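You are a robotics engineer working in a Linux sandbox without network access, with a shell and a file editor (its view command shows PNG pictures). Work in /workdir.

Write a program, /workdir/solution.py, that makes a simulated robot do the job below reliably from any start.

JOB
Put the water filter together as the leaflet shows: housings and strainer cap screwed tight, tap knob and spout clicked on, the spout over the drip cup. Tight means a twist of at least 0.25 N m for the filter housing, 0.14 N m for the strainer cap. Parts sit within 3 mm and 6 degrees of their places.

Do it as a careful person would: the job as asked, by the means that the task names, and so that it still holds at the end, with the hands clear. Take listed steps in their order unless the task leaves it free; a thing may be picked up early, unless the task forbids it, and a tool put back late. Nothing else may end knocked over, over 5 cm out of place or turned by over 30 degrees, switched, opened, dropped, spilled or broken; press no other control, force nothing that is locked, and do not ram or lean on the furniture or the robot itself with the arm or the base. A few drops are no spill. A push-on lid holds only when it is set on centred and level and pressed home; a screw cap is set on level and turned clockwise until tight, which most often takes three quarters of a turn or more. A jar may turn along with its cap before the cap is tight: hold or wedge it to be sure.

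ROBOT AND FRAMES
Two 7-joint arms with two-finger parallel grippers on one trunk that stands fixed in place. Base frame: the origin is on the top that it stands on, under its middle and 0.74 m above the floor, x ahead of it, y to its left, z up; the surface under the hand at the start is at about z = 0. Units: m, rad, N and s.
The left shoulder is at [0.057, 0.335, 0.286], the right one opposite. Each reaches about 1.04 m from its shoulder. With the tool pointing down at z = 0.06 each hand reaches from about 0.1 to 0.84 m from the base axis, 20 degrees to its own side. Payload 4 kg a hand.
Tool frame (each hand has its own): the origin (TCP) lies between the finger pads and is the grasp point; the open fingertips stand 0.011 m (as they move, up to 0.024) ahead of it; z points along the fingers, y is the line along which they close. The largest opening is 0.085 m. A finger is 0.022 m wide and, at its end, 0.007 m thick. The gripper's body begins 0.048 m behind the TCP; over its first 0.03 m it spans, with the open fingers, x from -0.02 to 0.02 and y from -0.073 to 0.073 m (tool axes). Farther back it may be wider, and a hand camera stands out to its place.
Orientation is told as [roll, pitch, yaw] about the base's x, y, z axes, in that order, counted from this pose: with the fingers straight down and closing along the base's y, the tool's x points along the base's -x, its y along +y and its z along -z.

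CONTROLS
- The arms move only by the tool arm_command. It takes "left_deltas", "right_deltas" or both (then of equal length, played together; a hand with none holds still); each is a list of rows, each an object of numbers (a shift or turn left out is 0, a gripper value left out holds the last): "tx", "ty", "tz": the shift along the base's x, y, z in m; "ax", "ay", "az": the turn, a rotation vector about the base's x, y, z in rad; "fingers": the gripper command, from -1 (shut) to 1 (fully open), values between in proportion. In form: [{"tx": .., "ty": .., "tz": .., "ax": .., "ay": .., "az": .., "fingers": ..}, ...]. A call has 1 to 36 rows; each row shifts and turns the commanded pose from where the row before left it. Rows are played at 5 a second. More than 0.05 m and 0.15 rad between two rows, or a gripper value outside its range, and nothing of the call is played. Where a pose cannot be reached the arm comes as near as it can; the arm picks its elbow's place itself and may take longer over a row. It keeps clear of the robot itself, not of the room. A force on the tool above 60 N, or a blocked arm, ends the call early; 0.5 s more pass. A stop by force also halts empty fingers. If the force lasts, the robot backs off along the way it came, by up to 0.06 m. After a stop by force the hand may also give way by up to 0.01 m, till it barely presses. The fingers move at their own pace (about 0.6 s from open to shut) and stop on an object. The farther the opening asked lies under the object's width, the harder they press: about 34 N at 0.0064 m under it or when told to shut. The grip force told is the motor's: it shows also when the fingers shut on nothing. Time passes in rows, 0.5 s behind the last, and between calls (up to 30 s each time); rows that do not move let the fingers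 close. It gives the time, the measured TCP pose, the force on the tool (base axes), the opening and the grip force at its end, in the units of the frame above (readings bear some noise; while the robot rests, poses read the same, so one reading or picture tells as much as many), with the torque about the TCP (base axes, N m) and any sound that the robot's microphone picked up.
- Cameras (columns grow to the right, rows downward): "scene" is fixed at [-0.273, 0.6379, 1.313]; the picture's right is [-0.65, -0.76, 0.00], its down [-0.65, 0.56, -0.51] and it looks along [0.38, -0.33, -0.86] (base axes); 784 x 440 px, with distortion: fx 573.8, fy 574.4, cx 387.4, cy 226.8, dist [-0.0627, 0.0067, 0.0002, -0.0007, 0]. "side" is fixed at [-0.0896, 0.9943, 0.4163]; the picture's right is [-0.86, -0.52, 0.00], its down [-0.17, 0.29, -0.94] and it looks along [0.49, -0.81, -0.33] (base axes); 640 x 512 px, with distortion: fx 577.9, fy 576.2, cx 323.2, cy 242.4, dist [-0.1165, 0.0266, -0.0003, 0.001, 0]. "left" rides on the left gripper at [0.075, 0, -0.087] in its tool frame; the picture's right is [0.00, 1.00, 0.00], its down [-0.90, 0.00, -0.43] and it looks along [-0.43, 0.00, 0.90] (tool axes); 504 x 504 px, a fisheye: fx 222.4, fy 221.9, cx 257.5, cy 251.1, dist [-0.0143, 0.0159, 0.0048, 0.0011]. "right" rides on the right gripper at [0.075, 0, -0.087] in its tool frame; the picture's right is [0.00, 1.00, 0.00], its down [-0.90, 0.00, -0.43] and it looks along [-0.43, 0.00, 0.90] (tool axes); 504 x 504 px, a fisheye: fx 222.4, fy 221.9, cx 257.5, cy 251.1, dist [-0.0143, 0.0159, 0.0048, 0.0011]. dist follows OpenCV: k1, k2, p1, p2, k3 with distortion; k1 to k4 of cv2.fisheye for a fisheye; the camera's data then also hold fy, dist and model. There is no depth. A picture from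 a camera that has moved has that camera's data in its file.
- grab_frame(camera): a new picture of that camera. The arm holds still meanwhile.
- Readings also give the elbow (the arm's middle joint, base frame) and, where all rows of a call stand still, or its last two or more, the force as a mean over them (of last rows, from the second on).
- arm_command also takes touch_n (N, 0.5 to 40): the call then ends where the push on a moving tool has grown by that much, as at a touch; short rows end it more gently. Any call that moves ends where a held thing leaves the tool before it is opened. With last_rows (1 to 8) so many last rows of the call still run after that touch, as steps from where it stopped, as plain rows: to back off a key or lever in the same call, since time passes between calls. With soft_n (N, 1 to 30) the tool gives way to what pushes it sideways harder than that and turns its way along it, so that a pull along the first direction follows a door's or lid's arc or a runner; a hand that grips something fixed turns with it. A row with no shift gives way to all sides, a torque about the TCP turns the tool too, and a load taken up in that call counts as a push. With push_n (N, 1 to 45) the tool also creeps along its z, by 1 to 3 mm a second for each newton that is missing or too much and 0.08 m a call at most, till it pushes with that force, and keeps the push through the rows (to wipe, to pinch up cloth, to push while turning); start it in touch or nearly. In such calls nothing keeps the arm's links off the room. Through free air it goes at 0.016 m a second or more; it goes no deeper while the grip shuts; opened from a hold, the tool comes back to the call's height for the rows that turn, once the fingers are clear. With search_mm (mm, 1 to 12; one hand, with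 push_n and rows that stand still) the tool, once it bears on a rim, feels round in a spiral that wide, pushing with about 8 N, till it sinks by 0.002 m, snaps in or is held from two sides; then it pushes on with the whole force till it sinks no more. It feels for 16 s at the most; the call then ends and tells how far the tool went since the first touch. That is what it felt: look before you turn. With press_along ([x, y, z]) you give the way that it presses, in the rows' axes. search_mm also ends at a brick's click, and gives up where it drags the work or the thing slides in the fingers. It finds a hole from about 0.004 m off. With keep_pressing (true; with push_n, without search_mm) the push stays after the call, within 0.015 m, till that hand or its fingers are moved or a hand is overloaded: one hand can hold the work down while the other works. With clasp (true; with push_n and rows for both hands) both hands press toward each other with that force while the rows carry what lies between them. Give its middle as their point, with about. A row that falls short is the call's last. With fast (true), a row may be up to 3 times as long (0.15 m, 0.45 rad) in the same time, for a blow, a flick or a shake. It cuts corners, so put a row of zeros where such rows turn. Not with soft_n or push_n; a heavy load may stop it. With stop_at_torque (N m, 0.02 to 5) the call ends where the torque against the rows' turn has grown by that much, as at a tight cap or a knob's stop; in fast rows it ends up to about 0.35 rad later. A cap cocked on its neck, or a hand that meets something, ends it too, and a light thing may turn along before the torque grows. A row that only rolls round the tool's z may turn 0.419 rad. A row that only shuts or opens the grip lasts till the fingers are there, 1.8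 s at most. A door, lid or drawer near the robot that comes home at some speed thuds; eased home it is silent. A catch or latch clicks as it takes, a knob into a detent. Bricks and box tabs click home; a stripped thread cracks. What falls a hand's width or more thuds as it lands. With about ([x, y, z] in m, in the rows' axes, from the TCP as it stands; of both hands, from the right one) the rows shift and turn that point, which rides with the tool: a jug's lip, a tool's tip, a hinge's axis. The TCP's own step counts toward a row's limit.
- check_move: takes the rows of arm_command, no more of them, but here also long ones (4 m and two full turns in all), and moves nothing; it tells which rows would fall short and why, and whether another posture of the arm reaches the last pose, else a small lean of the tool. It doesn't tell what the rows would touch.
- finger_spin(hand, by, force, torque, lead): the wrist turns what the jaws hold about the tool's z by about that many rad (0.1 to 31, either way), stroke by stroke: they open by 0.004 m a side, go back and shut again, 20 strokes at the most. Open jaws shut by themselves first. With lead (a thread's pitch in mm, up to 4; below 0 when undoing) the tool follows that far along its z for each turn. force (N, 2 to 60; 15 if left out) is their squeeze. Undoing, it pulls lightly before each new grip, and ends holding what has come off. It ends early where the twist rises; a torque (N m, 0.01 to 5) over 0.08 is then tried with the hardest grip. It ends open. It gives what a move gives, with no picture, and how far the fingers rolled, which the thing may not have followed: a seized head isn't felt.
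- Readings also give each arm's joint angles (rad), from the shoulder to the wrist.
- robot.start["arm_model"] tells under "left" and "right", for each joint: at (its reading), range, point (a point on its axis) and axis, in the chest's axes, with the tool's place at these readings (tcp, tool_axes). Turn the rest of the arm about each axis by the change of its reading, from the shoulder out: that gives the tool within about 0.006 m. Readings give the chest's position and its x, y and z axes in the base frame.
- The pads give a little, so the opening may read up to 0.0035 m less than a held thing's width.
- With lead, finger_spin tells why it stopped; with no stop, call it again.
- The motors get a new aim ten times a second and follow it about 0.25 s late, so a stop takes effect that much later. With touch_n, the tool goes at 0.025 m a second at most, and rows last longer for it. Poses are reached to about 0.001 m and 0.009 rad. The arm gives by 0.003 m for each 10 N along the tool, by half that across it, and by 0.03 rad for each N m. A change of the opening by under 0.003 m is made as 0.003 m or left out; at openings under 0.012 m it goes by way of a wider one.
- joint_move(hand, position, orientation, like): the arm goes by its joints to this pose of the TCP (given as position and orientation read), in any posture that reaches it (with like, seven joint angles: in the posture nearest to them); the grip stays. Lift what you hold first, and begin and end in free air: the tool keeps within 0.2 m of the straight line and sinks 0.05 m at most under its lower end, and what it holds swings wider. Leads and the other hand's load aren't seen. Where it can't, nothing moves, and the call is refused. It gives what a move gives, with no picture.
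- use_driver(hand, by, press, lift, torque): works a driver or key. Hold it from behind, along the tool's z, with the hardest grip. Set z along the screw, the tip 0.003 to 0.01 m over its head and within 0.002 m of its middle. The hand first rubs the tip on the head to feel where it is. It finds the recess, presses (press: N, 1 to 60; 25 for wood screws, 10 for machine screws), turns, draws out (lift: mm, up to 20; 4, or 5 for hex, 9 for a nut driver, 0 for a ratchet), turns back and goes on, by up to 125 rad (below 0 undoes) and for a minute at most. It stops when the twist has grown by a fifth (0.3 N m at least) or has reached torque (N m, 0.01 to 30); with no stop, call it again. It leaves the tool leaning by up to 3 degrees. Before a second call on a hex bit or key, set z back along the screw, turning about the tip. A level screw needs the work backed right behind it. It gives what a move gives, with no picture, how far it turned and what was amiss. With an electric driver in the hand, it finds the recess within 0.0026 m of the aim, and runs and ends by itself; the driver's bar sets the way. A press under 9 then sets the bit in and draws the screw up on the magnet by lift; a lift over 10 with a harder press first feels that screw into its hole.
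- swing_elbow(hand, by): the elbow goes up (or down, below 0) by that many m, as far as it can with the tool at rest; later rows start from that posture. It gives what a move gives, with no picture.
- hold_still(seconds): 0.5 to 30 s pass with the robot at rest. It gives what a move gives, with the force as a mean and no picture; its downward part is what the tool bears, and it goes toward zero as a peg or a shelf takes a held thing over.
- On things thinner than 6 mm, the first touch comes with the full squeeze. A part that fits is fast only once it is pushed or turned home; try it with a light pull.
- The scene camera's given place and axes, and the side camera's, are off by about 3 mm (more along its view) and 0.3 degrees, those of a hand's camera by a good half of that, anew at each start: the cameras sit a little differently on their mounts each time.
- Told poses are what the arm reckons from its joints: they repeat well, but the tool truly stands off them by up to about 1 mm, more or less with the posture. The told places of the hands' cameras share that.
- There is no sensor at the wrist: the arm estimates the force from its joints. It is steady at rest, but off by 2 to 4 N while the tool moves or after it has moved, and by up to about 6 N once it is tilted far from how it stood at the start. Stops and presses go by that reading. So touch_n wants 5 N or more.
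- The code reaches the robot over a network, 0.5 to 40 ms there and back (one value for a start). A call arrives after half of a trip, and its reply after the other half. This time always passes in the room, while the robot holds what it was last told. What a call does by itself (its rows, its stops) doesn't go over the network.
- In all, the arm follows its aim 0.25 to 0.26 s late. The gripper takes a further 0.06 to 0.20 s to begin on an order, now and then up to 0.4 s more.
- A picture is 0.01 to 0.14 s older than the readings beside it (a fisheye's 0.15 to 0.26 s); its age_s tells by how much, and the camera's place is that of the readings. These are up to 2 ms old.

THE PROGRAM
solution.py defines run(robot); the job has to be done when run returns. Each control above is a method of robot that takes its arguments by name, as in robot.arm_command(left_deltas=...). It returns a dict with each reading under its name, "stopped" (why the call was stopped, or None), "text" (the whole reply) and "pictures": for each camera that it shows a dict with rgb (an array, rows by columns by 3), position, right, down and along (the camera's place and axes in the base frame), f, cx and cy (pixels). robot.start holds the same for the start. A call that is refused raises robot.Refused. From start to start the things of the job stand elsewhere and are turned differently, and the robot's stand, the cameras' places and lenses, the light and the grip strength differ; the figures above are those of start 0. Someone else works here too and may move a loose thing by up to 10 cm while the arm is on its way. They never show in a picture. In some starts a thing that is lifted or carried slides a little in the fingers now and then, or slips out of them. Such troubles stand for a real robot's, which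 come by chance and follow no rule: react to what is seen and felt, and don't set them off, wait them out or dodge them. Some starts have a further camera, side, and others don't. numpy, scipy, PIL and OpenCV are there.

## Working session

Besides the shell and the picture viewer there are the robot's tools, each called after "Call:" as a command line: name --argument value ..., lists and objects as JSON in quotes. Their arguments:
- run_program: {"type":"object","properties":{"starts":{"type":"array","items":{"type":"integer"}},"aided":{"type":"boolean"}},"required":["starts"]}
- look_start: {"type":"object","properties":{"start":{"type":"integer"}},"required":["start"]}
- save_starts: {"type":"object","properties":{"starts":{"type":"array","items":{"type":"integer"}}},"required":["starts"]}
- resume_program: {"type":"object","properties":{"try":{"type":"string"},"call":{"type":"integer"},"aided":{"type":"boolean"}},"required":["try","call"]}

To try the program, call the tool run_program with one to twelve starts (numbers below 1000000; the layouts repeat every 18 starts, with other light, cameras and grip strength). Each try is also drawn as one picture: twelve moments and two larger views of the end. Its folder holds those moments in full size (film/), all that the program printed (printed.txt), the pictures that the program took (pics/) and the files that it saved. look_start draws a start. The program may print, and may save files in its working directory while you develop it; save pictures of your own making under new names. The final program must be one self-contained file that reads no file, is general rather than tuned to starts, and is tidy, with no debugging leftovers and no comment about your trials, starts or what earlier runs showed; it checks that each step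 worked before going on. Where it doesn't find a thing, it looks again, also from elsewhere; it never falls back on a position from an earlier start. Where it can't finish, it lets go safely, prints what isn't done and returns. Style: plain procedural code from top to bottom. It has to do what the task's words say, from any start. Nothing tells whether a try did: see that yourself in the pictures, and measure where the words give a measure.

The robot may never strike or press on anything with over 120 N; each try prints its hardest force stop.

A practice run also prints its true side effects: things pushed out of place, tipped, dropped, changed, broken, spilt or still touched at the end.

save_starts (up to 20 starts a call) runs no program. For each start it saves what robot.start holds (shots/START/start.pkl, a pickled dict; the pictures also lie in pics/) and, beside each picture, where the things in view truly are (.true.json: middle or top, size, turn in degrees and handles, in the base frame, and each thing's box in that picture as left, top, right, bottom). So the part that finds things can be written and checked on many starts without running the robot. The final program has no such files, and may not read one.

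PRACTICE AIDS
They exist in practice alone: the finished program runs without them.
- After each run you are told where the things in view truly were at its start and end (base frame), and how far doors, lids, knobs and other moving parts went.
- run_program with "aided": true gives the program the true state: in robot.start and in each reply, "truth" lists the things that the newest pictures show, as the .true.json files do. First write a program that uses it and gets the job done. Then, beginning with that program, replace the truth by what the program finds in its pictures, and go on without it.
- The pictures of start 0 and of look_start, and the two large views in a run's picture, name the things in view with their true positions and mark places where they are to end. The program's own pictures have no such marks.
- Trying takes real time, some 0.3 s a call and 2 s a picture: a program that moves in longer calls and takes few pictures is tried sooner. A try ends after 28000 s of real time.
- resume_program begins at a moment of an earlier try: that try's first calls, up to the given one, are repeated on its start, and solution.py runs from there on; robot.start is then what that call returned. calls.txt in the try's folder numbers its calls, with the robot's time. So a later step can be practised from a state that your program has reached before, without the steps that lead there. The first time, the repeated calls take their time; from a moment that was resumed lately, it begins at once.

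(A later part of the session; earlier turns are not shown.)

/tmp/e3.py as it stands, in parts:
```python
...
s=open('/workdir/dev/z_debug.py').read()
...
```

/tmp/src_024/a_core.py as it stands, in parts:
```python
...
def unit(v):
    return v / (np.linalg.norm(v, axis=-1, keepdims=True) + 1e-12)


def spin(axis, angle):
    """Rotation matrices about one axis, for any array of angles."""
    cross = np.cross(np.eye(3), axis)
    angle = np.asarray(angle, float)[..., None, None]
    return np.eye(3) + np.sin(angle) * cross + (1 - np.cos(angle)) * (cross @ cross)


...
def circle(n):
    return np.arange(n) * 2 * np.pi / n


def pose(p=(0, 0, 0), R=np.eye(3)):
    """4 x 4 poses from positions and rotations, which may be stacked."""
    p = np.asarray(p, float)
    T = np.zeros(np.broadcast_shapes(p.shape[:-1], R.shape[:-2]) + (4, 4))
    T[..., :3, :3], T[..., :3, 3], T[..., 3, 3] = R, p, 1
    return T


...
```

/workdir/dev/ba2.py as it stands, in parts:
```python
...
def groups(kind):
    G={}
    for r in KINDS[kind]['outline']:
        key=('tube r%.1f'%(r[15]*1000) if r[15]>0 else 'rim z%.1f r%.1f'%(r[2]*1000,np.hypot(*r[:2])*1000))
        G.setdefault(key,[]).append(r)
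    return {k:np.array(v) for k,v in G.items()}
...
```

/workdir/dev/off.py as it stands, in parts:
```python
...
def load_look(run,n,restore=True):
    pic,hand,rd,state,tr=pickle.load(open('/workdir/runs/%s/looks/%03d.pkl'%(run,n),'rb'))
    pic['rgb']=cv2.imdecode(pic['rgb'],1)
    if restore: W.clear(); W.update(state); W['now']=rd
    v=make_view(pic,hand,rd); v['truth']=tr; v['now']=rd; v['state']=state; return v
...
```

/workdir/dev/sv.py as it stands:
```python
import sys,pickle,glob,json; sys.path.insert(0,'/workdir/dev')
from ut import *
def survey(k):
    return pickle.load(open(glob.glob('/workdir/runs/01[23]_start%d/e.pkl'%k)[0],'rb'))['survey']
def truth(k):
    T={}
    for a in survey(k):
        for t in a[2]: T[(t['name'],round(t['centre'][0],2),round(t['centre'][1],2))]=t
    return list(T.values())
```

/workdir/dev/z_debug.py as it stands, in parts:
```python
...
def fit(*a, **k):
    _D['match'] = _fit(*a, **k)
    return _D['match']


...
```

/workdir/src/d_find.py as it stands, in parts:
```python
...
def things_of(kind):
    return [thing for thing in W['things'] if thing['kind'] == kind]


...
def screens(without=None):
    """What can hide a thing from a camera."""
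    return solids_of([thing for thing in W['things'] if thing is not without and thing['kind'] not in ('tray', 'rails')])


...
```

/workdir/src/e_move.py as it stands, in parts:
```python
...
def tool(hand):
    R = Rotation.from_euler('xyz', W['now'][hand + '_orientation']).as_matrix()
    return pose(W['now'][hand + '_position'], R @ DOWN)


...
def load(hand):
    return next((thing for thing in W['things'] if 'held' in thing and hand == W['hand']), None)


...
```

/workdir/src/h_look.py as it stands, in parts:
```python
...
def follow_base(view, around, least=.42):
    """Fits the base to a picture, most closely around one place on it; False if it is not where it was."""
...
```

```bash
cd /workdir; cat > dev/t61.py <<'E'
import glob,re,sys
import numpy as np
rows=[]
V=lambda s: np.array([float(x) for x in s.split()])
for f in sorted(glob.glob('/workdir/runs/02[3-9]_*/log.txt')+glob.glob('/workdir/runs/03*/log.txt')):
    L=open(f).read().split('\n')
    for i,l in enumerate(L):
        if '>pick ring' in l:
            deg=int(re.search(r'(\d+)deg',l).group(1)); planned=V(re.search(r'<\[(.*?)\]',l).group(1))
            j=i+1; fp=None; prev=None; res=None
            while j<len(L) and '<pick' not in L[j] and '>find_again' not in L[j]:
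                if '<follow_parts' in L[j]: fp=L[j]
                m=re.search(r'1x\[0. 0. 0. 0. 0. 0.\].*-> \[(.*?)\].* w ([-\d.]+)',L[j])
                if m and fp and res is None and 'touch_n' in L[j-1]:
                    res=(V(m.group(1)),float(m.group(2)))
                j+=1
            if res and fp:
                e=re.search(r'ring@\[(.*?)\] err \[(.*?)\] tilt ([\d.]+)/(\d+)',fp)
                if e and int(e.group(4))==0:
                    c=V(e.group(1))-V(e.group(2))
                    if 13<c[2]<17: rows.append((f.split('/')[3],deg,planned[2],res[0][2],res[1],np.hypot(*(res[0]-c)[:2]),float(e.group(3)),V(e.group(2))[2]))
out=[]
for n,deg,pz,z,w,r,tilt,ez in rows:
    a=np.radians(deg); tipz=z-24.2*np.cos(a)
    out.append((tipz,n,deg,pz,z,w,r,tilt,ez))
for o in sorted(out,reverse=True)[:60]: print('tip %.1f %s deg %d planned %.1f z %.1f w %.1f r %.1f tilt %.1f ez %.1f'%o, 'FAIL'*(o[5]<4))
print(len(out), np.percentile([o[0] for o in out],[0,10,50,90]))
E
python dev/t61.py
```

```text
tip 14.3 023_start32 deg 15 planned 34.2 z 37.7 w 6.5 r 31.5 tilt 0.7 ez -0.2 
tip 13.9 024_start35 deg 15 planned 33.9 z 37.3 w 6.6 r 30.4 tilt 1.1 ez -1.4 
tip 13.8 026_start49 deg 16 planned 35.0 z 37.1 w 6.7 r 31.7 tilt 0.0 ez -0.4 
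tip 13.7 025_start37 deg 16 planned 34.9 z 37.0 w 7.2 r 31.9 tilt 0.0 ez -0.5 
tip 13.7 023_start31 deg 16 planned 34.8 z 37.0 w 7.7 r 31.9 tilt 0.0 ez -0.7 
tip 13.5 026_start36 deg 16 planned 35.3 z 36.8 w 8.1 r 33.2 tilt 0.2 ez -0.3 
tip 13.3 024_start32 deg 16 planned 34.1 z 36.6 w 8.1 r 32.4 tilt 0.8 ez -0.9 
tip 13.2 026_start37 deg 16 planned 34.9 z 36.5 w 8.1 r 32.3 tilt 0.0 ez -0.4 
tip 13.2 025_start45 deg 16 planned 35.0 z 36.5 w 7.2 r 31.6 tilt 0.0 ez -0.4 
tip 13.1 024_start31 deg 16 planned 34.7 z 36.4 w 8.0 r 30.0 tilt 0.0 ez -0.7 
tip 13.1 024_start19 deg 8 planned 35.8 z 37.1 w 7.2 r 29.4 tilt 0.3 ez 0.2 
tip 13.1 026_start42 deg 15 planned 37.6 z 36.5 w 0.0 r 32.6 tilt 0.7 ez 0.9 FAIL
tip 13.0 023_start25 deg 8 planned 35.6 z 37.0 w 7.3 r 27.1 tilt 0.0 ez -0.4 
tip 13.0 026_start42 deg 7 planned 37.3 z 37.0 w 0.0 r 29.7 tilt 0.6 ez 0.6 FAIL
tip 12.8 023_start18 deg 16 planned 34.1 z 36.1 w 7.7 r 33.2 tilt 1.1 ez -0.8 
tip 12.8 026_start43 deg 8 planned 35.6 z 36.8 w 7.2 r 27.5 tilt 0.0 ez -0.4 
tip 12.8 026_start37 deg 7 planned 35.8 z 36.8 w 7.2 r 28.2 tilt 0.8 ez -0.6 
tip 12.7 026_start49 deg 8 planned 35.8 z 36.7 w 7.5 r 29.4 tilt 0.8 ez -0.1 
tip 12.7 025_start37 deg 17 planned 35.0 z 35.8 w 7.5 r 30.1 tilt 0.3 ez -0.5 
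tip 12.7 023_start28 deg 17 planned 34.3 z 35.8 w 7.2 r 31.2 tilt 1.1 ez -0.1 
tip 12.5 025_start45 deg 16 planned 35.0 z 35.8 w 0.0 r 32.6 tilt 0.0 ez -0.4 FAIL
tip 12.4 026_start42 deg 16 planned 34.9 z 35.7 w 0.0 r 31.1 tilt 0.0 ez -0.5 FAIL
tip 12.4 024_start19 deg 7 planned 36.5 z 36.4 w 7.2 r 28.4 tilt 1.0 ez 1.1 
tip 12.3 026_start41 deg 8 planned 35.8 z 36.3 w 7.2 r 28.9 tilt 0.0 ez -0.2 
tip 12.3 026_start37 deg 8 planned 35.6 z 36.3 w 7.2 r 27.2 tilt 0.0 ez -0.5 
tip 12.3 024_start26 deg 8 planned 35.5 z 36.3 w 7.1 r 28.7 tilt 0.0 ez -0.4 
tip 12.3 025_start41 deg 6 planned 37.4 z 36.4 w 7.2 r 26.9 tilt 0.7 ez -0.1 
tip 12.3 026_start42 deg 9 planned 35.5 z 36.2 w 7.3 r 29.8 tilt 0.7 ez -0.1 
tip 12.2 026_start46 deg 16 planned 34.6 z 35.5 w 7.7 r 31.0 tilt 0.1 ez -0.8 
tip 12.2 024_start19 deg 16 planned 35.7 z 35.5 w 7.5 r 30.8 tilt 0.7 ez -0.1 
tip 12.2 023_start32 deg 16 planned 34.9 z 35.5 w 7.3 r 30.9 tilt 0.0 ez -0.5 
tip 12.2 023_start18 deg 8 planned 35.5 z 36.2 w 7.7 r 27.9 tilt 0.0 ez -0.5 
tip 12.1 026_start42 deg 16 planned 34.8 z 35.4 w 7.3 r 31.8 tilt 0.0 ez -0.5 
tip 12.1 025_start45 deg 16 planned 35.0 z 35.4 w 7.6 r 29.1 tilt 0.0 ez -0.4 
tip 12.1 026_start49 deg 5 planned 37.6 z 36.2 w 7.2 r 26.2 tilt 1.1 ez 0.2 
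tip 12.1 025_start36 deg 7 planned 35.9 z 36.1 w 7.5 r 28.9 tilt 0.6 ez -0.4 
tip 12.0 026_start40 deg 16 planned 34.9 z 35.3 w 7.3 r 29.7 tilt 0.0 ez -0.5 
tip 12.0 026_start43 deg 8 planned 35.8 z 36.0 w 0.0 r 29.0 tilt 0.0 ez -0.3 FAIL
tip 12.0 025_start46 deg 8 planned 35.5 z 36.0 w 7.2 r 26.3 tilt 0.0 ez -0.5 
tip 12.0 025_start43 deg 8 planned 35.8 z 36.0 w 7.2 r 29.0 tilt 0.3 ez -0.5 
tip 12.0 025_start42 deg 8 planned 35.5 z 36.0 w 7.3 r 29.6 tilt 0.0 ez -0.5 
tip 12.0 023_start26 deg 8 planned 35.6 z 36.0 w 7.1 r 28.8 tilt 0.0 ez -0.4 
tip 12.0 025_start49 deg 6 planned 37.1 z 36.1 w 7.2 r 26.8 tilt 1.2 ez -0.1 
tip 11.9 026_start45 deg 16 planned 35.9 z 35.2 w 0.0 r 32.4 tilt 0.2 ez -0.0 FAIL
tip 11.9 024_start35 deg 16 planned 34.9 z 35.2 w 7.7 r 28.3 tilt 0.0 ez -0.5 
tip 11.9 026_start46 deg 8 planned 35.5 z 35.9 w 7.2 r 27.0 tilt 0.0 ez -0.6 
tip 11.9 025_start39 deg 8 planned 35.4 z 35.9 w 7.6 r 28.2 tilt 0.0 ez -0.6 
tip 11.9 023_start34 deg 8 planned 35.5 z 35.9 w 7.5 r 28.6 tilt 0.0 ez -0.6 
tip 11.9 023_start21 deg 8 planned 35.5 z 35.9 w 7.2 r 27.3 tilt 0.0 ez -0.5 
tip 11.9 026_start36 deg 6 planned 35.8 z 36.0 w 7.5 r 28.5 tilt 0.6 ez -0.5 
tip 11.8 025_start39 deg 16 planned 34.9 z 35.1 w 8.0 r 29.3 tilt 0.0 ez -0.5 
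tip 11.8 026_start43 deg 8 planned 35.7 z 35.8 w 7.2 r 28.3 tilt 0.0 ez -0.3 
tip 11.8 025_start41 deg 8 planned 35.6 z 35.8 w 7.2 r 28.3 tilt 0.0 ez -0.4 
tip 11.8 024_start52 deg 8 planned 35.7 z 35.8 w 7.3 r 28.7 tilt 0.0 ez -0.2 
tip 11.8 026_start41 deg 17 planned 35.1 z 34.9 w 7.7 r 31.3 tilt 0.5 ez -0.1 
tip 11.7 025_start47 deg 16 planned 34.8 z 35.0 w 8.2 r 29.7 tilt 0.0 ez -0.5 
tip 11.7 026_start36 deg 8 planned 35.6 z 35.7 w 7.5 r 28.6 tilt 0.0 ez -0.4 
tip 11.7 024_start52 deg 8 planned 35.6 z 35.7 w 7.7 r 28.1 tilt 0.0 ez -0.4 
tip 11.7 024_start30 deg 8 planned 35.4 z 35.7 w 7.3 r 27.9 tilt 0.0 ez -0.6 
tip 11.7 026_start41 deg 6 planned 38.0 z 35.8 w 7.2 r 27.4 tilt 1.0 ez 0.3 
152 [ 7.63746696 10.03746696 11.43746696 12.82999978]
```

```bash
cd /workdir; cat dev/t59.py; python dev/t59.py 026; python dev/t59.py 025; sed -n '/^def put(/,/^def put_aside/p' /tmp/src_024/j_job.py
```

```text
# centre_ring: misses per look, and the outcome
__name__='x'; exec(open('/workdir/dev/off.py').read())
import re
np.set_printoptions(precision=1,suppress=True,linewidth=200)
out=[]
for run in sorted(glob.glob('/workdir/runs/%s_start*'%sys.argv[1])):
    run=run.split('/')[-1]; L=open('/workdir/runs/%s/log.txt'%run).read()
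    for m in re.finditer(r'>centre_ring ring (\w+) <\[(.*?)\].*?\n(.*?)<centre_ring.*?LOOK (\d+)',L,re.S):
        hand=m.group(1); seat=pose(np.array(m.group(2).split(),float)/1000); s=run[4:]+' '+hand[0]
        n=re.findall(r'LOOK (\d+)',m.group(3))[-1]
        v=load_look(run,int(n)); ring=load(hand); T=tool(hand); ring['pose']=T@ring['held']; dip=W.get('dip',0)
        sh=fit(ring,[v],(.002,.002,.0003,.02,.02,.02),screens(ring)); off=(ring['pose']-on_base(seat))[:3,3]
        end=np.array(re.findall(r'-> \[(.*?)\] F',m.group(3))[-1].split(),float)/1000; off2=off+end-T[:3,3]
        tipp=backed(T,-tip(.007))[:3,3]; near=unit((tipp-ring['pose'][:3,3])*(1,1,0)); side=np.cross(Z,near)
        S=on_base(seat)[:3,3]; v1=load_look(run,int(m.group(4)))
        t1=min([t for t in v1['truth'] if t['name']=='sealing ring'],key=lambda t:np.linalg.norm(t['centre'][:2]-S[:2]))
        res='ok'
        if t1['tilt']>5:
            best=None
            for a in circle(8):
                th=dict(kind='ring',pose=pose(t1['centre'],turn(np.radians(t1['tilt'])*(spin(Z,a)@X)))); mm=fit(th,[v1],(.001,.001,.001,.05,.05,.05),[],(5,4,3,2))
                if best is None or mm>best[0]: best=(mm,th['pose'])
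            nn=best[1][:3,2]*np.sign(best[1][2,2]); hi=-unit(nn*(1,1,0)); res='HUNG %d high at %.0f (m%.2f)'%(t1['tilt'],np.degrees(np.arctan2(hi@side,hi@near)),best[0])
        out.append((dip,np.hypot(*off2[:2]),'%s dip %.2f first %4.1f %4.1f last near %4.1f side %4.1f z %.1f tool %2.0f -> %s'%(s,dip,1000*off@near,1000*off@side,1000*off2@near,1000*off2@side,1000*off2[2]+38.5,np.degrees(np.arccos(-T[2,2])),res)))
for o in sorted(out): print(o[2])
start41 r dip 0.00 first  0.3 -0.4 last near  0.1 side -0.1 z 55.0 tool  8 -> ok
start47 r dip 0.00 first  0.3 -0.4 last near -0.1 side -0.4 z 56.7 tool  3 -> ok
start39 r dip 0.00 first -0.1  0.5 last near  0.5 side -0.0 z 56.5 tool  5 -> ok
start39 l dip 0.00 first -0.4  0.1 last near -0.3 side -0.5 z 56.7 tool 10 -> ok
start46 r dip 0.00 first -0.6 -0.1 last near -0.1 side -0.6 z 54.3 tool 14 -> ok
start37 l dip 0.00 first -0.4 -0.8 last near -0.6 side -0.5 z 55.8 tool 12 -> HUNG 16 high at 20 (m0.82)
start37 r dip 0.00 first -0.4 -0.7 last near  0.6 side -0.5 z 55.1 tool  5 -> HUNG 19 high at -138 (m0.68)
start44 l dip 0.00 first  0.5  0.6 last near  0.5 side  0.6 z 56.6 tool  2 -> ok
start46 r dip 0.00 first -0.0  0.1 last near  0.7 side -0.6 z 57.0 tool  4 -> HUNG 22 high at 95 (m0.80)
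start40 r dip 0.00 first  0.0 -0.4 last near -0.8 side  0.4 z 55.2 tool 10 -> ok
start45 r dip 0.00 first  0.2  0.4 last near -0.9 side -0.3 z 56.4 tool  5 -> ok
start47 l dip 0.00 first -0.7  0.5 last near  1.0 side  0.2 z 54.0 tool 23 -> HUNG 23 high at -171 (m0.63)
start36 l dip 0.00 first  0.5  0.1 last near -0.1 side  1.0 z 55.5 tool  4 -> ok
start45 l dip 0.00 first  0.2  0.4 last near  1.1 side  0.7 z 55.7 tool 11 -> ok
start42 r dip 0.00 first  0.8  1.0 last near  1.0 side  0.9 z 60.3 tool  2 -> HUNG 27 high at 95 (m0.78)
start49 r dip 0.00 first -0.1  0.1 last near  1.3 side  0.4 z 56.1 tool  6 -> ok
start43 r dip 0.00 first  0.4 -0.8 last near  0.4 side  1.4 z 55.7 tool  5 -> ok
start45 r dip 0.00 first -0.8  0.7 last near  1.3 side -0.8 z 56.2 tool  6 -> ok
start47 r dip 0.00 first  0.3 -0.6 last near  1.7 side -0.0 z 56.8 tool  3 -> HUNG 23 high at -119 (m0.71)
start44 r dip 0.10 first -0.3 -0.1 last near -0.3 side  0.1 z 55.5 tool  6 -> ok
start44 r dip 0.10 first -0.8  0.3 last near -0.1 side  0.3 z 54.6 tool  1 -> HUNG 19 high at -77 (m0.85)
start43 l dip 0.10 first  0.3  1.2 last near  0.2 side -0.4 z 54.6 tool  0 -> ok
start46 r dip 0.10 first -0.1  0.4 last near -0.1 side  0.6 z 54.8 tool  2 -> ok
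start46 l dip 0.10 first  0.6  0.4 last near  0.3 side -0.6 z 52.2 tool 19 -> HUNG 17 high at 168 (m0.67)
start41 r dip 0.10 first  0.3 -0.4 last near  0.5 side  0.6 z 52.6 tool  5 -> ok
start40 r dip 0.10 first  0.1  0.2 last near  0.6 side  0.6 z 54.4 tool  2 -> ok
start42 l dip 0.10 first  0.9 -0.4 last near -0.9 side -0.2 z 53.4 tool  8 -> HUNG 18 high at -62 (m0.84)
start41 l dip 0.10 first  0.3  0.3 last near  0.5 side  0.8 z 54.8 tool  7 -> HUNG 180 high at 62 (m0.51)
start36 r dip 0.10 first -0.5  0.3 last near -0.6 side  0.8 z 54.6 tool  3 -> HUNG 21 high at -33 (m0.85)
start36 l dip 0.10 first  0.4 -0.3 last near -0.8 side  0.6 z 52.0 tool 10 -> ok
start40 r dip 0.10 first  0.2 -0.0 last near -0.5 side  0.9 z 54.4 tool  2 -> ok
start49 r dip 0.10 first -0.4  0.1 last near  0.7 side -0.8 z 52.3 tool  3 -> ok
start37 l dip 0.10 first  0.8  1.0 last near -1.0 side  0.6 z 54.2 tool 17 -> ok
start43 r dip 0.10 first -1.0 -1.2 last near  0.7 side  0.9 z 53.9 tool  1 -> HUNG 23 high at -138 (m0.71)
start39 l dip 0.10 first  0.4 -0.0 last near -0.6 side  1.0 z 53.9 tool  7 -> ok
start47 l dip 0.10 first  0.0  0.4 last near  1.1 side -0.5 z 54.6 tool  5 -> ok
start49 r dip 0.10 first -0.2  0.4 last near -1.4 side  0.2 z 54.3 tool  7 -> ok
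def put(thing, hand, goal, seat=None):
    """Sets the held part down, on its way or on its seat, and lets go; False if it is still held or was lost."""
    kind, drop, clicks = thing['kind'], 0, seat is not None and thing['kind'] in CLICKS
    if seat is not None:
        drop = LET_GO.get(kind, 0)
    elif kind == 'spout' and goal[2, 2] > .99 and covers(W['base'], goal[:3, 3]):
        seat, drop = pose((*SPOUT_SOCKET, .0375), on_base(np.eye(4))[:3, :3].T @ goal[:3, :3]), .003
    for _ in range(3):
        T = line_up(thing, hand, goal, None if seat is None else raised(seat, drop))
        if T is None:
            break
        beyond = .016 if seat is None else .012 if kind == 'ring' else 0 if drop else .004
        short = .016 if seat is None else SHORT.get(kind, .008)
        down = set_down(hand, T, beyond, short, seat is not None and kind != 'ring')
        if down and holds(hand, thing) and (not clicks or click_home(hand)):
            thing['pose'] = goal if seat is None else on_base(seat)
            if clicks:
                thing['fast'] = True
            del thing['held']
            play(hand, fingers(KINDS[kind]['opening']))
            withdraw(hand)
            return True
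        feel(hand, raised(tool(hand), .03), force=15)
        line(hand, raised(T, lift_of(kind, goal)))
    return False


def put_aside(thing, hand):Traceback (most recent call last):
  File "/workdir/dev/t59.py", line 13, in <module>
    end=np.array(re.findall(r'-> \[(.*?)\] F',m.group(3))[-1].split(),float)/1000; off2=off+end-T[:3,3]
                 ~~~~~~~~~~~~~~~~~~~~~~~~~~~~~~~~~~~~~~~~^^^^
IndexError: list index out of range
```

```bash
cd /workdir; cat > dev/t62.py <<'E'
# each press_ring: truth before, tool z at touches, truth after
__name__='x'; exec(open('/workdir/dev/off.py').read())
import re
np.set_printoptions(precision=1,suppress=True,linewidth=200)
n=0
for pat in sys.argv[1:]:
  for run in sorted(glob.glob('/workdir/runs/%s_start*'%pat)):
    run=run.split('/')[-1]; L=open('/workdir/runs/%s/log.txt'%run).read()
    for m in re.finditer(r'>press_ring ring\n(.*?)<press_ring (\w+).*?LOOK (\d+)(.*?)<finish',L,re.S):
        lk=re.findall(r'LOOK (\d+)',m.group(1))
        if not lk: continue
        def tr(k):
            pic,hand,rd,state,t=pickle.load(open('/workdir/runs/%s/looks/%03d.pkl'%(run,int(k)),'rb'))
            return t,np.array(rd[hand+'_position'])
        t0,p=tr(lk[-1]); t1,_=tr(m.group(3))
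        f=lambda t: min([x for x in t if x['name']=='sealing ring'],key=lambda x:np.linalg.norm(x['centre'][:2]-p[:2]))
        a,b=f(t0),f(t1); n+=1
        if a['centre'][2]>.04 or b['centre'][2]>.04 or m.group(2)=='False':
            z=re.findall(r"touch_n.*?-> \[(.*?)\] F \[(.*?)\]",m.group(1))
            s=re.search(r'<sits (\w+).* m([\d.]+)',m.group(4))
            print(run,'before z%.0f t%d'%(1000*a['centre'][2],a['tilt']),'after z%.0f t%d'%(1000*b['centre'][2],b['tilt']),m.group(2),'sits',s.groups() if s else None,[ (x.split()[2],y.split()[2]) for x,y in z])
print(n)
E
python dev/t62.py 023 024 025 026
```

```text
023_start18 before z48 t20 after z39 t0 True sits ('True', '0.71') [('63.8', '1.6'), ('62.2', '2.')]
023_start21 before z48 t19 after z51 t27 False sits ('False', '0.05') [('72.2', '1.7'), ('73.1', '0.5'), ('69.5', '0.2'), ('68.2', '0.6'), ('68.', '1.6')]
023_start21 before z49 t21 after z50 t25 True sits ('True', '0.46') [('73.5', '1.1'), ('71.1', '1.3'), ('64.4', '5.6'), ('67.8', '2.4'), ('63.9', '5.1')]
023_start24 before z48 t21 after z48 t22 False sits ('True', '0.57') [('73.4', '0.9'), ('72.5', '-0.4'), ('63.2', '3.4')]
023_start24 before z48 t22 after z49 t24 False sits ('True', '0.49') [('74.5', '1.7'), ('74.2', '2.8'), ('64.2', '1.2')]
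023_start24 before z49 t24 after z50 t25 False sits ('False', '0.31') [('74.2', '1.3'), ('74.1', '0.9'), ('64.5', '0.5')]
024_start19 before z49 t23 after z48 t20 False sits ('True', '0.47') [('64.8', '4.6'), ('73.5', '2.3'), ('73.3', '2.7')]
024_start19 before z48 t20 after z39 t0 True sits ('True', '0.65') [('63.4', '0.5'), ('63.', '1.3')]
024_start19 before z49 t18 after z49 t22 False sits ('True', '0.43') [('69.6', '0.9'), ('66.1', '3.9'), ('75.3', '2.5'), ('75.2', '2.2')]
024_start19 before z49 t22 after z48 t20 False sits ('True', '0.51') [('64.', '2.2'), ('74.6', '1.1'), ('72.', '0.2'), ('71.5', '0.5')]
024_start19 before z48 t20 after z39 t0 True sits ('True', '0.67') [('62.9', '3.6'), ('63.', '1.7')]
024_start19 before z48 t19 after z50 t26 False sits ('True', '0.40') [('73.3', '4.2'), ('73.2', '5.3'), ('63.9', '5.1')]
024_start19 before z50 t26 after z49 t22 False sits ('False', '0.54') [('64.8', '3.8'), ('74.2', '2.6'), ('73.9', '3.5')]
024_start19 before z49 t22 after z48 t20 False sits ('True', '0.57') [('62.8', '0.8'), ('73.7', '2.2'), ('73.3', '2.')]
024_start19 before z48 t20 after z39 t0 True sits ('True', '0.77') [('64.1', '2.8'), ('63.', '0.')]
024_start22 before z49 t16 after z39 t0 True sits ('True', '0.61') [('62.1', '0.'), ('61.5', '1.1')]
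024_start22 before z50 t27 after z49 t24 False sits ('True', '0.52') [('74.3', '3.9'), ('74.', '2.6'), ('62.5', '3.4')]
024_start22 before z49 t24 after z50 t24 False sits ('True', '0.52') [('74.4', '2.9'), ('74.', '2.8'), ('62.4', '2.7')]
024_start22 before z50 t24 after z49 t24 False sits ('True', '0.49') [('74.2', '2.2'), ('74.', '0.9'), ('62.6', '2.3')]
024_start22 before z49 t24 after z50 t24 False sits ('True', '0.53') [('74.4', '3.1'), ('73.8', '1.6'), ('62.4', '4.7')]
024_start22 before z50 t24 after z49 t23 False sits ('True', '0.53') [('74.3', '2.6'), ('74.', '2.9'), ('62.4', '4.')]
024_start22 before z49 t23 after z49 t24 False sits ('True', '0.47') [('74.7', '3.8'), ('74.', '3.'), ('62.3', '4.9')]
024_start22 before z49 t24 after z49 t24 False sits ('True', '0.48') [('73.9', '3.1'), ('73.8', '2.7'), ('62.3', '4.2')]
024_start22 before z49 t24 after z49 t24 False sits ('True', '0.47') [('74.', '4.'), ('73.8', '3.4'), ('62.6', '3.2')]
024_start22 before z49 t24 after z49 t24 False sits ('True', '0.48') [('74.6', '3.3'), ('74.2', '2.8'), ('62.7', '3.3')]
024_start22 before z49 t24 after z49 t24 False sits ('True', '0.53') [('74.3', '2.7'), ('73.9', '2.3'), ('62.7', '2.7')]
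024_start22 before z49 t24 after z49 t22 False sits ('True', '0.41') [('76.', '2.1'), ('73.3', '1.1'), ('64.9', '3.5'), ('77.7', '3.5'), ('77.5', '3.4')]
024_start22 before z49 t22 after z49 t22 False sits ('True', '0.42') [('63.1', '3.7'), ('71.8', '1.6'), ('70.5', '0.6'), ('69.5', '0.9'), ('68.8', '1.7')]
024_start22 before z49 t22 after z49 t23 False sits ('True', '0.39') [('65.3', '5.4'), ('76.9', '1.4'), ('75.3', '2.7'), ('75.', '2.5')]
024_start22 before z49 t23 after z49 t23 False sits ('False', '0.35') [('62.3', '2.7'), ('75.2', '2.7'), ('75.1', '3.2')]
024_start22 before z49 t23 after z48 t20 True sits ('True', '0.57') [('69.', '-0.3'), ('63.8', '4.4'), ('63.5', '1.1')]
024_start23 before z50 t25 after z49 t23 False sits ('True', '0.50') [('62.1', '5.2'), ('75.4', '2.'), ('75.1', '2.')]
024_start23 before z49 t23 after z49 t23 False sits ('True', '0.49') [('62.9', '3.8'), ('74.7', '2.2'), ('74.8', '4.4')]
024_start23 before z49 t23 after z39 t0 True sits ('True', '0.64') [('62.7', '3.'), ('62.6', '5.4')]
024_start23 before z50 t23 after z50 t25 False sits ('True', '0.48') [('75.9', '5.3'), ('73.4', '1.9'), ('73.4', '2.4'), ('63.8', '5.6')]
024_start23 before z50 t25 after z50 t24 False sits ('True', '0.50') [('75.7', '2.7'), ('75.5', '3.1'), ('62.3', '3.3')]
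024_start23 before z50 t24 after z49 t24 False sits ('True', '0.60') [('74.6', '4.1'), ('74.6', '4.5'), ('62.5', '4.2')]
024_start23 before z49 t24 after z49 t23 False sits ('True', '0.57') [('70.9', '4.2'), ('70.6', '4.1'), ('79.8', '3.1'), ('79.5', '3.9')]
024_start23 before z49 t23 after z50 t25 False sits ('True', '0.56') [('69.4', '4.9'), ('67.6', '1.5'), ('63.9', '5.1'), ('76.', '1.7'), ('74.7', '2.4'), ('74.4', '2.9')]
024_start23 before z50 t25 after z50 t24 False sits ('True', '0.57') [('62.5', '4.3'), ('74.1', '3.9'), ('74.2', '4.4')]
024_start23 before z50 t24 after z50 t25 False sits ('True', '0.51') [('62.2', '2.9'), ('74.6', '2.5'), ('74.5', '3.')]
024_start23 before z50 t25 after z50 t24 False sits ('True', '0.55') [('62.6', '2.5'), ('75.', '4.8'), ('74.7', '6.1')]
024_start23 before z50 t24 after z49 t23 False sits ('True', '0.55') [('62.8', '2.1'), ('74.5', '4.'), ('74.2', '5.1')]
024_start23 before z49 t23 after z50 t25 False sits ('True', '0.55') [('62.2', '2.8'), ('76.6', '5.7'), ('76.3', '5.5')]
024_start23 before z50 t25 after z50 t25 False sits ('True', '0.49') [('62.3', '1.4'), ('76.4', '2.3'), ('75.7', '3.5')]
024_start23 before z50 t25 after z50 t24 False sits ('True', '0.53') [('62.5', '4.1'), ('75.6', '4.3'), ('75.6', '4.')]
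024_start23 before z50 t24 after z49 t23 False sits ('True', '0.49') [('62.9', '2.'), ('75.7', '3.5'), ('75.2', '4.')]
024_start23 before z49 t23 after z49 t22 False sits ('True', '0.54') [('62.6', '3.6'), ('73.2', '3.7'), ('72.3', '3.9')]
024_start23 before z49 t22 after z50 t26 False sits ('True', '0.48') [('65.6', '10.3'), ('68.9', '3.2'), ('67.5', '10.9')]
024_start23 before z50 t26 after z39 t0 True sits ('True', '0.65') [('61.8', '3.'), ('61.5', '2.4')]
024_start27 before z49 t18 after z49 t24 False sits ('True', '0.37') [('68.6', '1.1'), ('66.2', '7.'), ('68.4', '1.6'), ('67.9', '1.9')]
024_start27 before z49 t24 after z49 t23 False sits ('False', '0.33') [('68.1', '-0.1'), ('62.2', '1.2'), ('73.6', '0.8'), ('73.2', '0.5')]
024_start27 before z49 t17 after z48 t21 False sits ('True', '0.49') [('73.4', '3.4'), ('73.1', '2.9'), ('63.7', '5.')]
024_start27 before z48 t21 after z51 t28 False sits ('False', '0.34') [('70.4', '-1.2'), ('66.8', '5.'), ('62.4', '1.4')]
024_start33 before z51 t28 after z39 t0 True sits ('True', '0.67') [('62.2', '3.5'), ('62.1', '2.')]
024_start35 before z50 t26 after z39 t0 False sits ('True', '0.68') [('73.5', '3.3'), ('73.2', '3.4'), ('62.8', '3.4')]
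024_start52 before z48 t19 after z39 t0 True sits ('True', '0.75') [('63.3', '1.5'), ('63.7', '1.5')]
025_start36 before z50 t26 after z49 t23 False sits None [('63.1', '-0.2'), ('73.6', '2.4'), ('73.3', '3.2')]
025_start39 before z49 t18 after z39 t0 True sits ('True', '0.70') [('63.3', '1.2'), ('62.4', '-1.')]
025_start39 before z47 t15 after z39 t0 True sits ('True', '0.66') [('62.6', '0.9'), ('62.5', '0.4')]
025_start40 before z49 t18 after z39 t0 False sits None [('73.5', '0.2'), ('72.7', '2.'), ('62.5', '1.4')]
025_start40 before z49 t20 after z49 t21 False sits None [('64.1', '4.7'), ('73.', '1.8'), ('73.5', '3.4')]
025_start46 before z49 t19 after z50 t26 False sits None [('75.1', '0.5'), ('76.4', '11.4'), ('62.3', '1.8')]
025_start49 before z51 t27 after z51 t29 False sits None [('77.', '-0.4'), ('67.2', '-1.2'), ('67.1', '7.7'), ('63.7', '4.8')]
025_start49 before z49 t17 after z39 t0 False sits None [('72.4', '2.'), ('72.', '1.6'), ('62.2', '1.2')]
025_start49 before z49 t21 after z49 t23 False sits None [('64.3', '2.2'), ('72.6', '1.1'), ('71.8', '2.1')]
026_start36 before z49 t21 after z39 t0 False sits None [('73.8', '1.2'), ('73.3', '2.4'), ('62.3', '2.2')]
026_start37 before z49 t19 after z39 t0 False sits None [('78.3', '0.2'), ('73.8', '1.8'), ('66.4', '1.6'), ('66.3', '8.'), ('63.7', '5.7')]
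026_start37 before z46 t16 after z39 t0 True sits ('True', '0.66') [('62.7', '-0.3'), ('61.9', '1.8')]
026_start42 before z49 t18 after z39 t0 False sits None [('72.1', '3.'), ('71.9', '3.'), ('62.8', '2.3')]
026_start43 before z49 t23 after z49 t22 True sits ('True', '0.51') [('64.', '3.'), ('63.7', '4.8')]
026_start44 before z49 t19 after z39 t0 False sits None [('73.6', '2.9'), ('73.1', '2.5'), ('62.7', '2.4')]
026_start46 before z49 t22 after z50 t24 False sits None [('63.1', '6.'), ('79.1', '1.9'), ('77.6', '2.6'), ('76.3', '2.1'), ('75.4', '1.7')]
026_start46 before z49 t17 after z39 t0 True sits ('True', '0.76') [('62.4', '0.3'), ('62.3', '1.2')]
026_start47 before z49 t23 after z50 t24 False sits None [('62.7', '0.7'), ('72.6', '1.3'), ('72.6', '1.7')]
026_start47 before z49 t23 after z39 t0 False sits None [('70.8', '0.7'), ('65.9', '1.9'), ('64.7', '5.5'), ('62.2', '1.6')]
198
```

```bash
cd /workdir; cat > dev/t63.py <<'E'
# flat against hung fits on the looks before and after press_ring
__name__='x'; exec(open('/workdir/dev/off.py').read())
import re
np.set_printoptions(precision=2,suppress=True,linewidth=200)
res=[]
for pat in sys.argv[1:]:
  for run in sorted(glob.glob('/workdir/runs/%s_start*'%pat)):
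    run=run.split('/')[-1]; L=open('/workdir/runs/%s/log.txt'%run).read()
    for m in list(re.finditer(r'>press_ring ring\n(.*?)<press_ring (\w+).*?LOOK (\d+)(.*?)<finish',L,re.S))[:7]:
        lk=re.findall(r'LOOK (\d+)',m.group(1))
        if not lk: continue
        for when,k in (('before',lk[-1]),('after',m.group(3))):
            v=load_look(run,int(k)); p=tool(v['hand'])[:3,3]
            ring=min(things_of('ring'),key=lambda t:np.linalg.norm(t['pose'][:2,3]-p[:2]))
            t=min([x for x in v['truth'] if x['name']=='sealing ring'],key=lambda x:np.linalg.norm(x['centre'][:2]-p[:2]))
            follow_base(v,ring['pose'][:3,3],.25); others=screens(ring)
            flat=dict(ring); mf=fit(flat,[v],(.002,.002,.001,.005,.005,.005),others)
            hs=[]
            for a in circle(8):
                th=dict(kind='ring',pose=ring['pose']@pose(R=spin(Z,a))@pose((-.002,0,.0105),spin(Y,-.38)))
                hs.append((fit(th,[v],(.001,.001,.001,.05,.05,.05),others),th))
            mh,th=max(hs,key=lambda h:h[0])
            hi=-th['pose'][:2,2]; off=(np.array(t['centre'])-ring['pose'][:3,3])[:2]
            res.append((t['centre'][2]>.042,mf,mh,run,k,when,np.degrees(np.arccos(th['pose'][2,2])),t['tilt'],1000*off@unit(hi),1000*th['pose'][2,3]))
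pickle.dump(res,open('/tmp/t63.pkl','wb'))
for hung in (False,True):
    r=[x for x in res if x[0]==hung]; d=np.array([x[1]-x[2] for x in r])
    print('hung' if hung else 'flat',len(r),'flat-hung',np.percentile(d,[0,1,5,50,95,99,100]),'mf',np.percentile([x[1] for x in r],[0,5,50,100]),'mh',np.percentile([x[2] for x in r],[0,5,50,100]))
    for x in sorted(r,key=lambda x:(x[1]-x[2])*(-1 if hung else 1))[:6]: print('  ',x)
r=np.array([x[6:] for x in res if x[0]]); print('tilt err',np.percentile(r[:,0]-r[:,1],[0,10,50,90,100]),'offset along high',np.percentile(r[:,2],[0,10,50,90,100]))
E
time python dev/t63.py 023 024 025 026
```

```text
flat 263 flat-hung [0.02 0.05 0.07 0.15 0.24 0.26 0.26] mf [0.51 0.58 0.67 0.76] mh [0.4  0.45 0.51 0.61]
   (False, np.float64(0.6001317373605922), np.float64(0.5812323530342629), '025_start46', '20', 'before', np.float64(17.71139057535571), 0, np.float64(-0.37964327924311736), np.float64(48.69986365235675))
   (False, np.float64(0.5668107377393025), np.float64(0.538106146897293), '026_start42', '60', 'before', np.float64(20.77563287431763), 0, np.float64(0.1537430251146903), np.float64(49.36912269216665))
   (False, np.float64(0.5074182009481598), np.float64(0.46443341517130343), '024_start27', '28', 'before', np.float64(18.67776793637795), 0, np.float64(-0.619680029174186), np.float64(48.25240704285109))
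   (False, np.float64(0.6037792280749554), np.float64(0.5563740175282423), '025_start47', '42', 'after', np.float64(16.848782864602995), 0, np.float64(-0.4613142524636683), np.float64(48.7916030131096))
   (False, np.float64(0.5286080303439609), np.float64(0.478654475891391), '025_start37', '59', 'after', np.float64(20.27177272962073), 0, np.float64(1.0463167623175351), np.float64(49.540952075738))
   (False, np.float64(0.5580568921316469), np.float64(0.5038997042177815), '023_start35', '19', 'before', np.float64(19.414812099553107), 0, np.float64(-0.4101681657065282), np.float64(49.09891775791207))
hung 83 flat-hung [-0.46 -0.43 -0.39 -0.29 -0.15 -0.    0.07] mf [0.05 0.34 0.51 0.64] mh [0.07 0.67 0.8  0.86]
   (True, np.float64(0.1396905681422944), np.float64(0.06861415299811592), '025_start49', '28', 'before', np.float64(21.43777782908413), 27, np.float64(13.780266940681463), np.float64(49.71351105897959))
   (True, np.float64(0.05196576540486536), np.float64(0.073377683655429), '023_start21', '20', 'after', np.float64(21.552732547416593), 27, np.float64(9.836319341834848), np.float64(49.435202383347374))
   (True, np.float64(0.6316768694915097), np.float64(0.7029373070418574), '025_start39', '41', 'before', np.float64(17.258634330904243), 15, np.float64(-1.376760585287572), np.float64(49.59850774274326))
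   (True, np.float64(0.5432822845283027), np.float64(0.6847737070046939), '024_start27', '46', 'before', np.float64(17.561766870846686), 17, np.float64(0.010308254551196333), np.float64(48.16513055618951))
   (True, np.float64(0.5563442867682776), np.float64(0.7087382447121098), '023_start18', '34', 'before', np.float64(20.168102324167556), 20, np.float64(0.507617202725355), np.float64(49.74461762988629))
   (True, np.float64(0.5926107117535052), np.float64(0.7502831441676829), '024_start19', '21', 'before', np.float64(19.80220791018412), 20, np.float64(0.7563251961982818), np.float64(49.107043244869914))
tilt err [-5.71 -3.13 -1.19  2.75  6.83] offset along high [-7.62 -2.37 -0.6   0.57 13.78]
real	0m41.127s
user	0m40.406s
sys	0m0.332s
```

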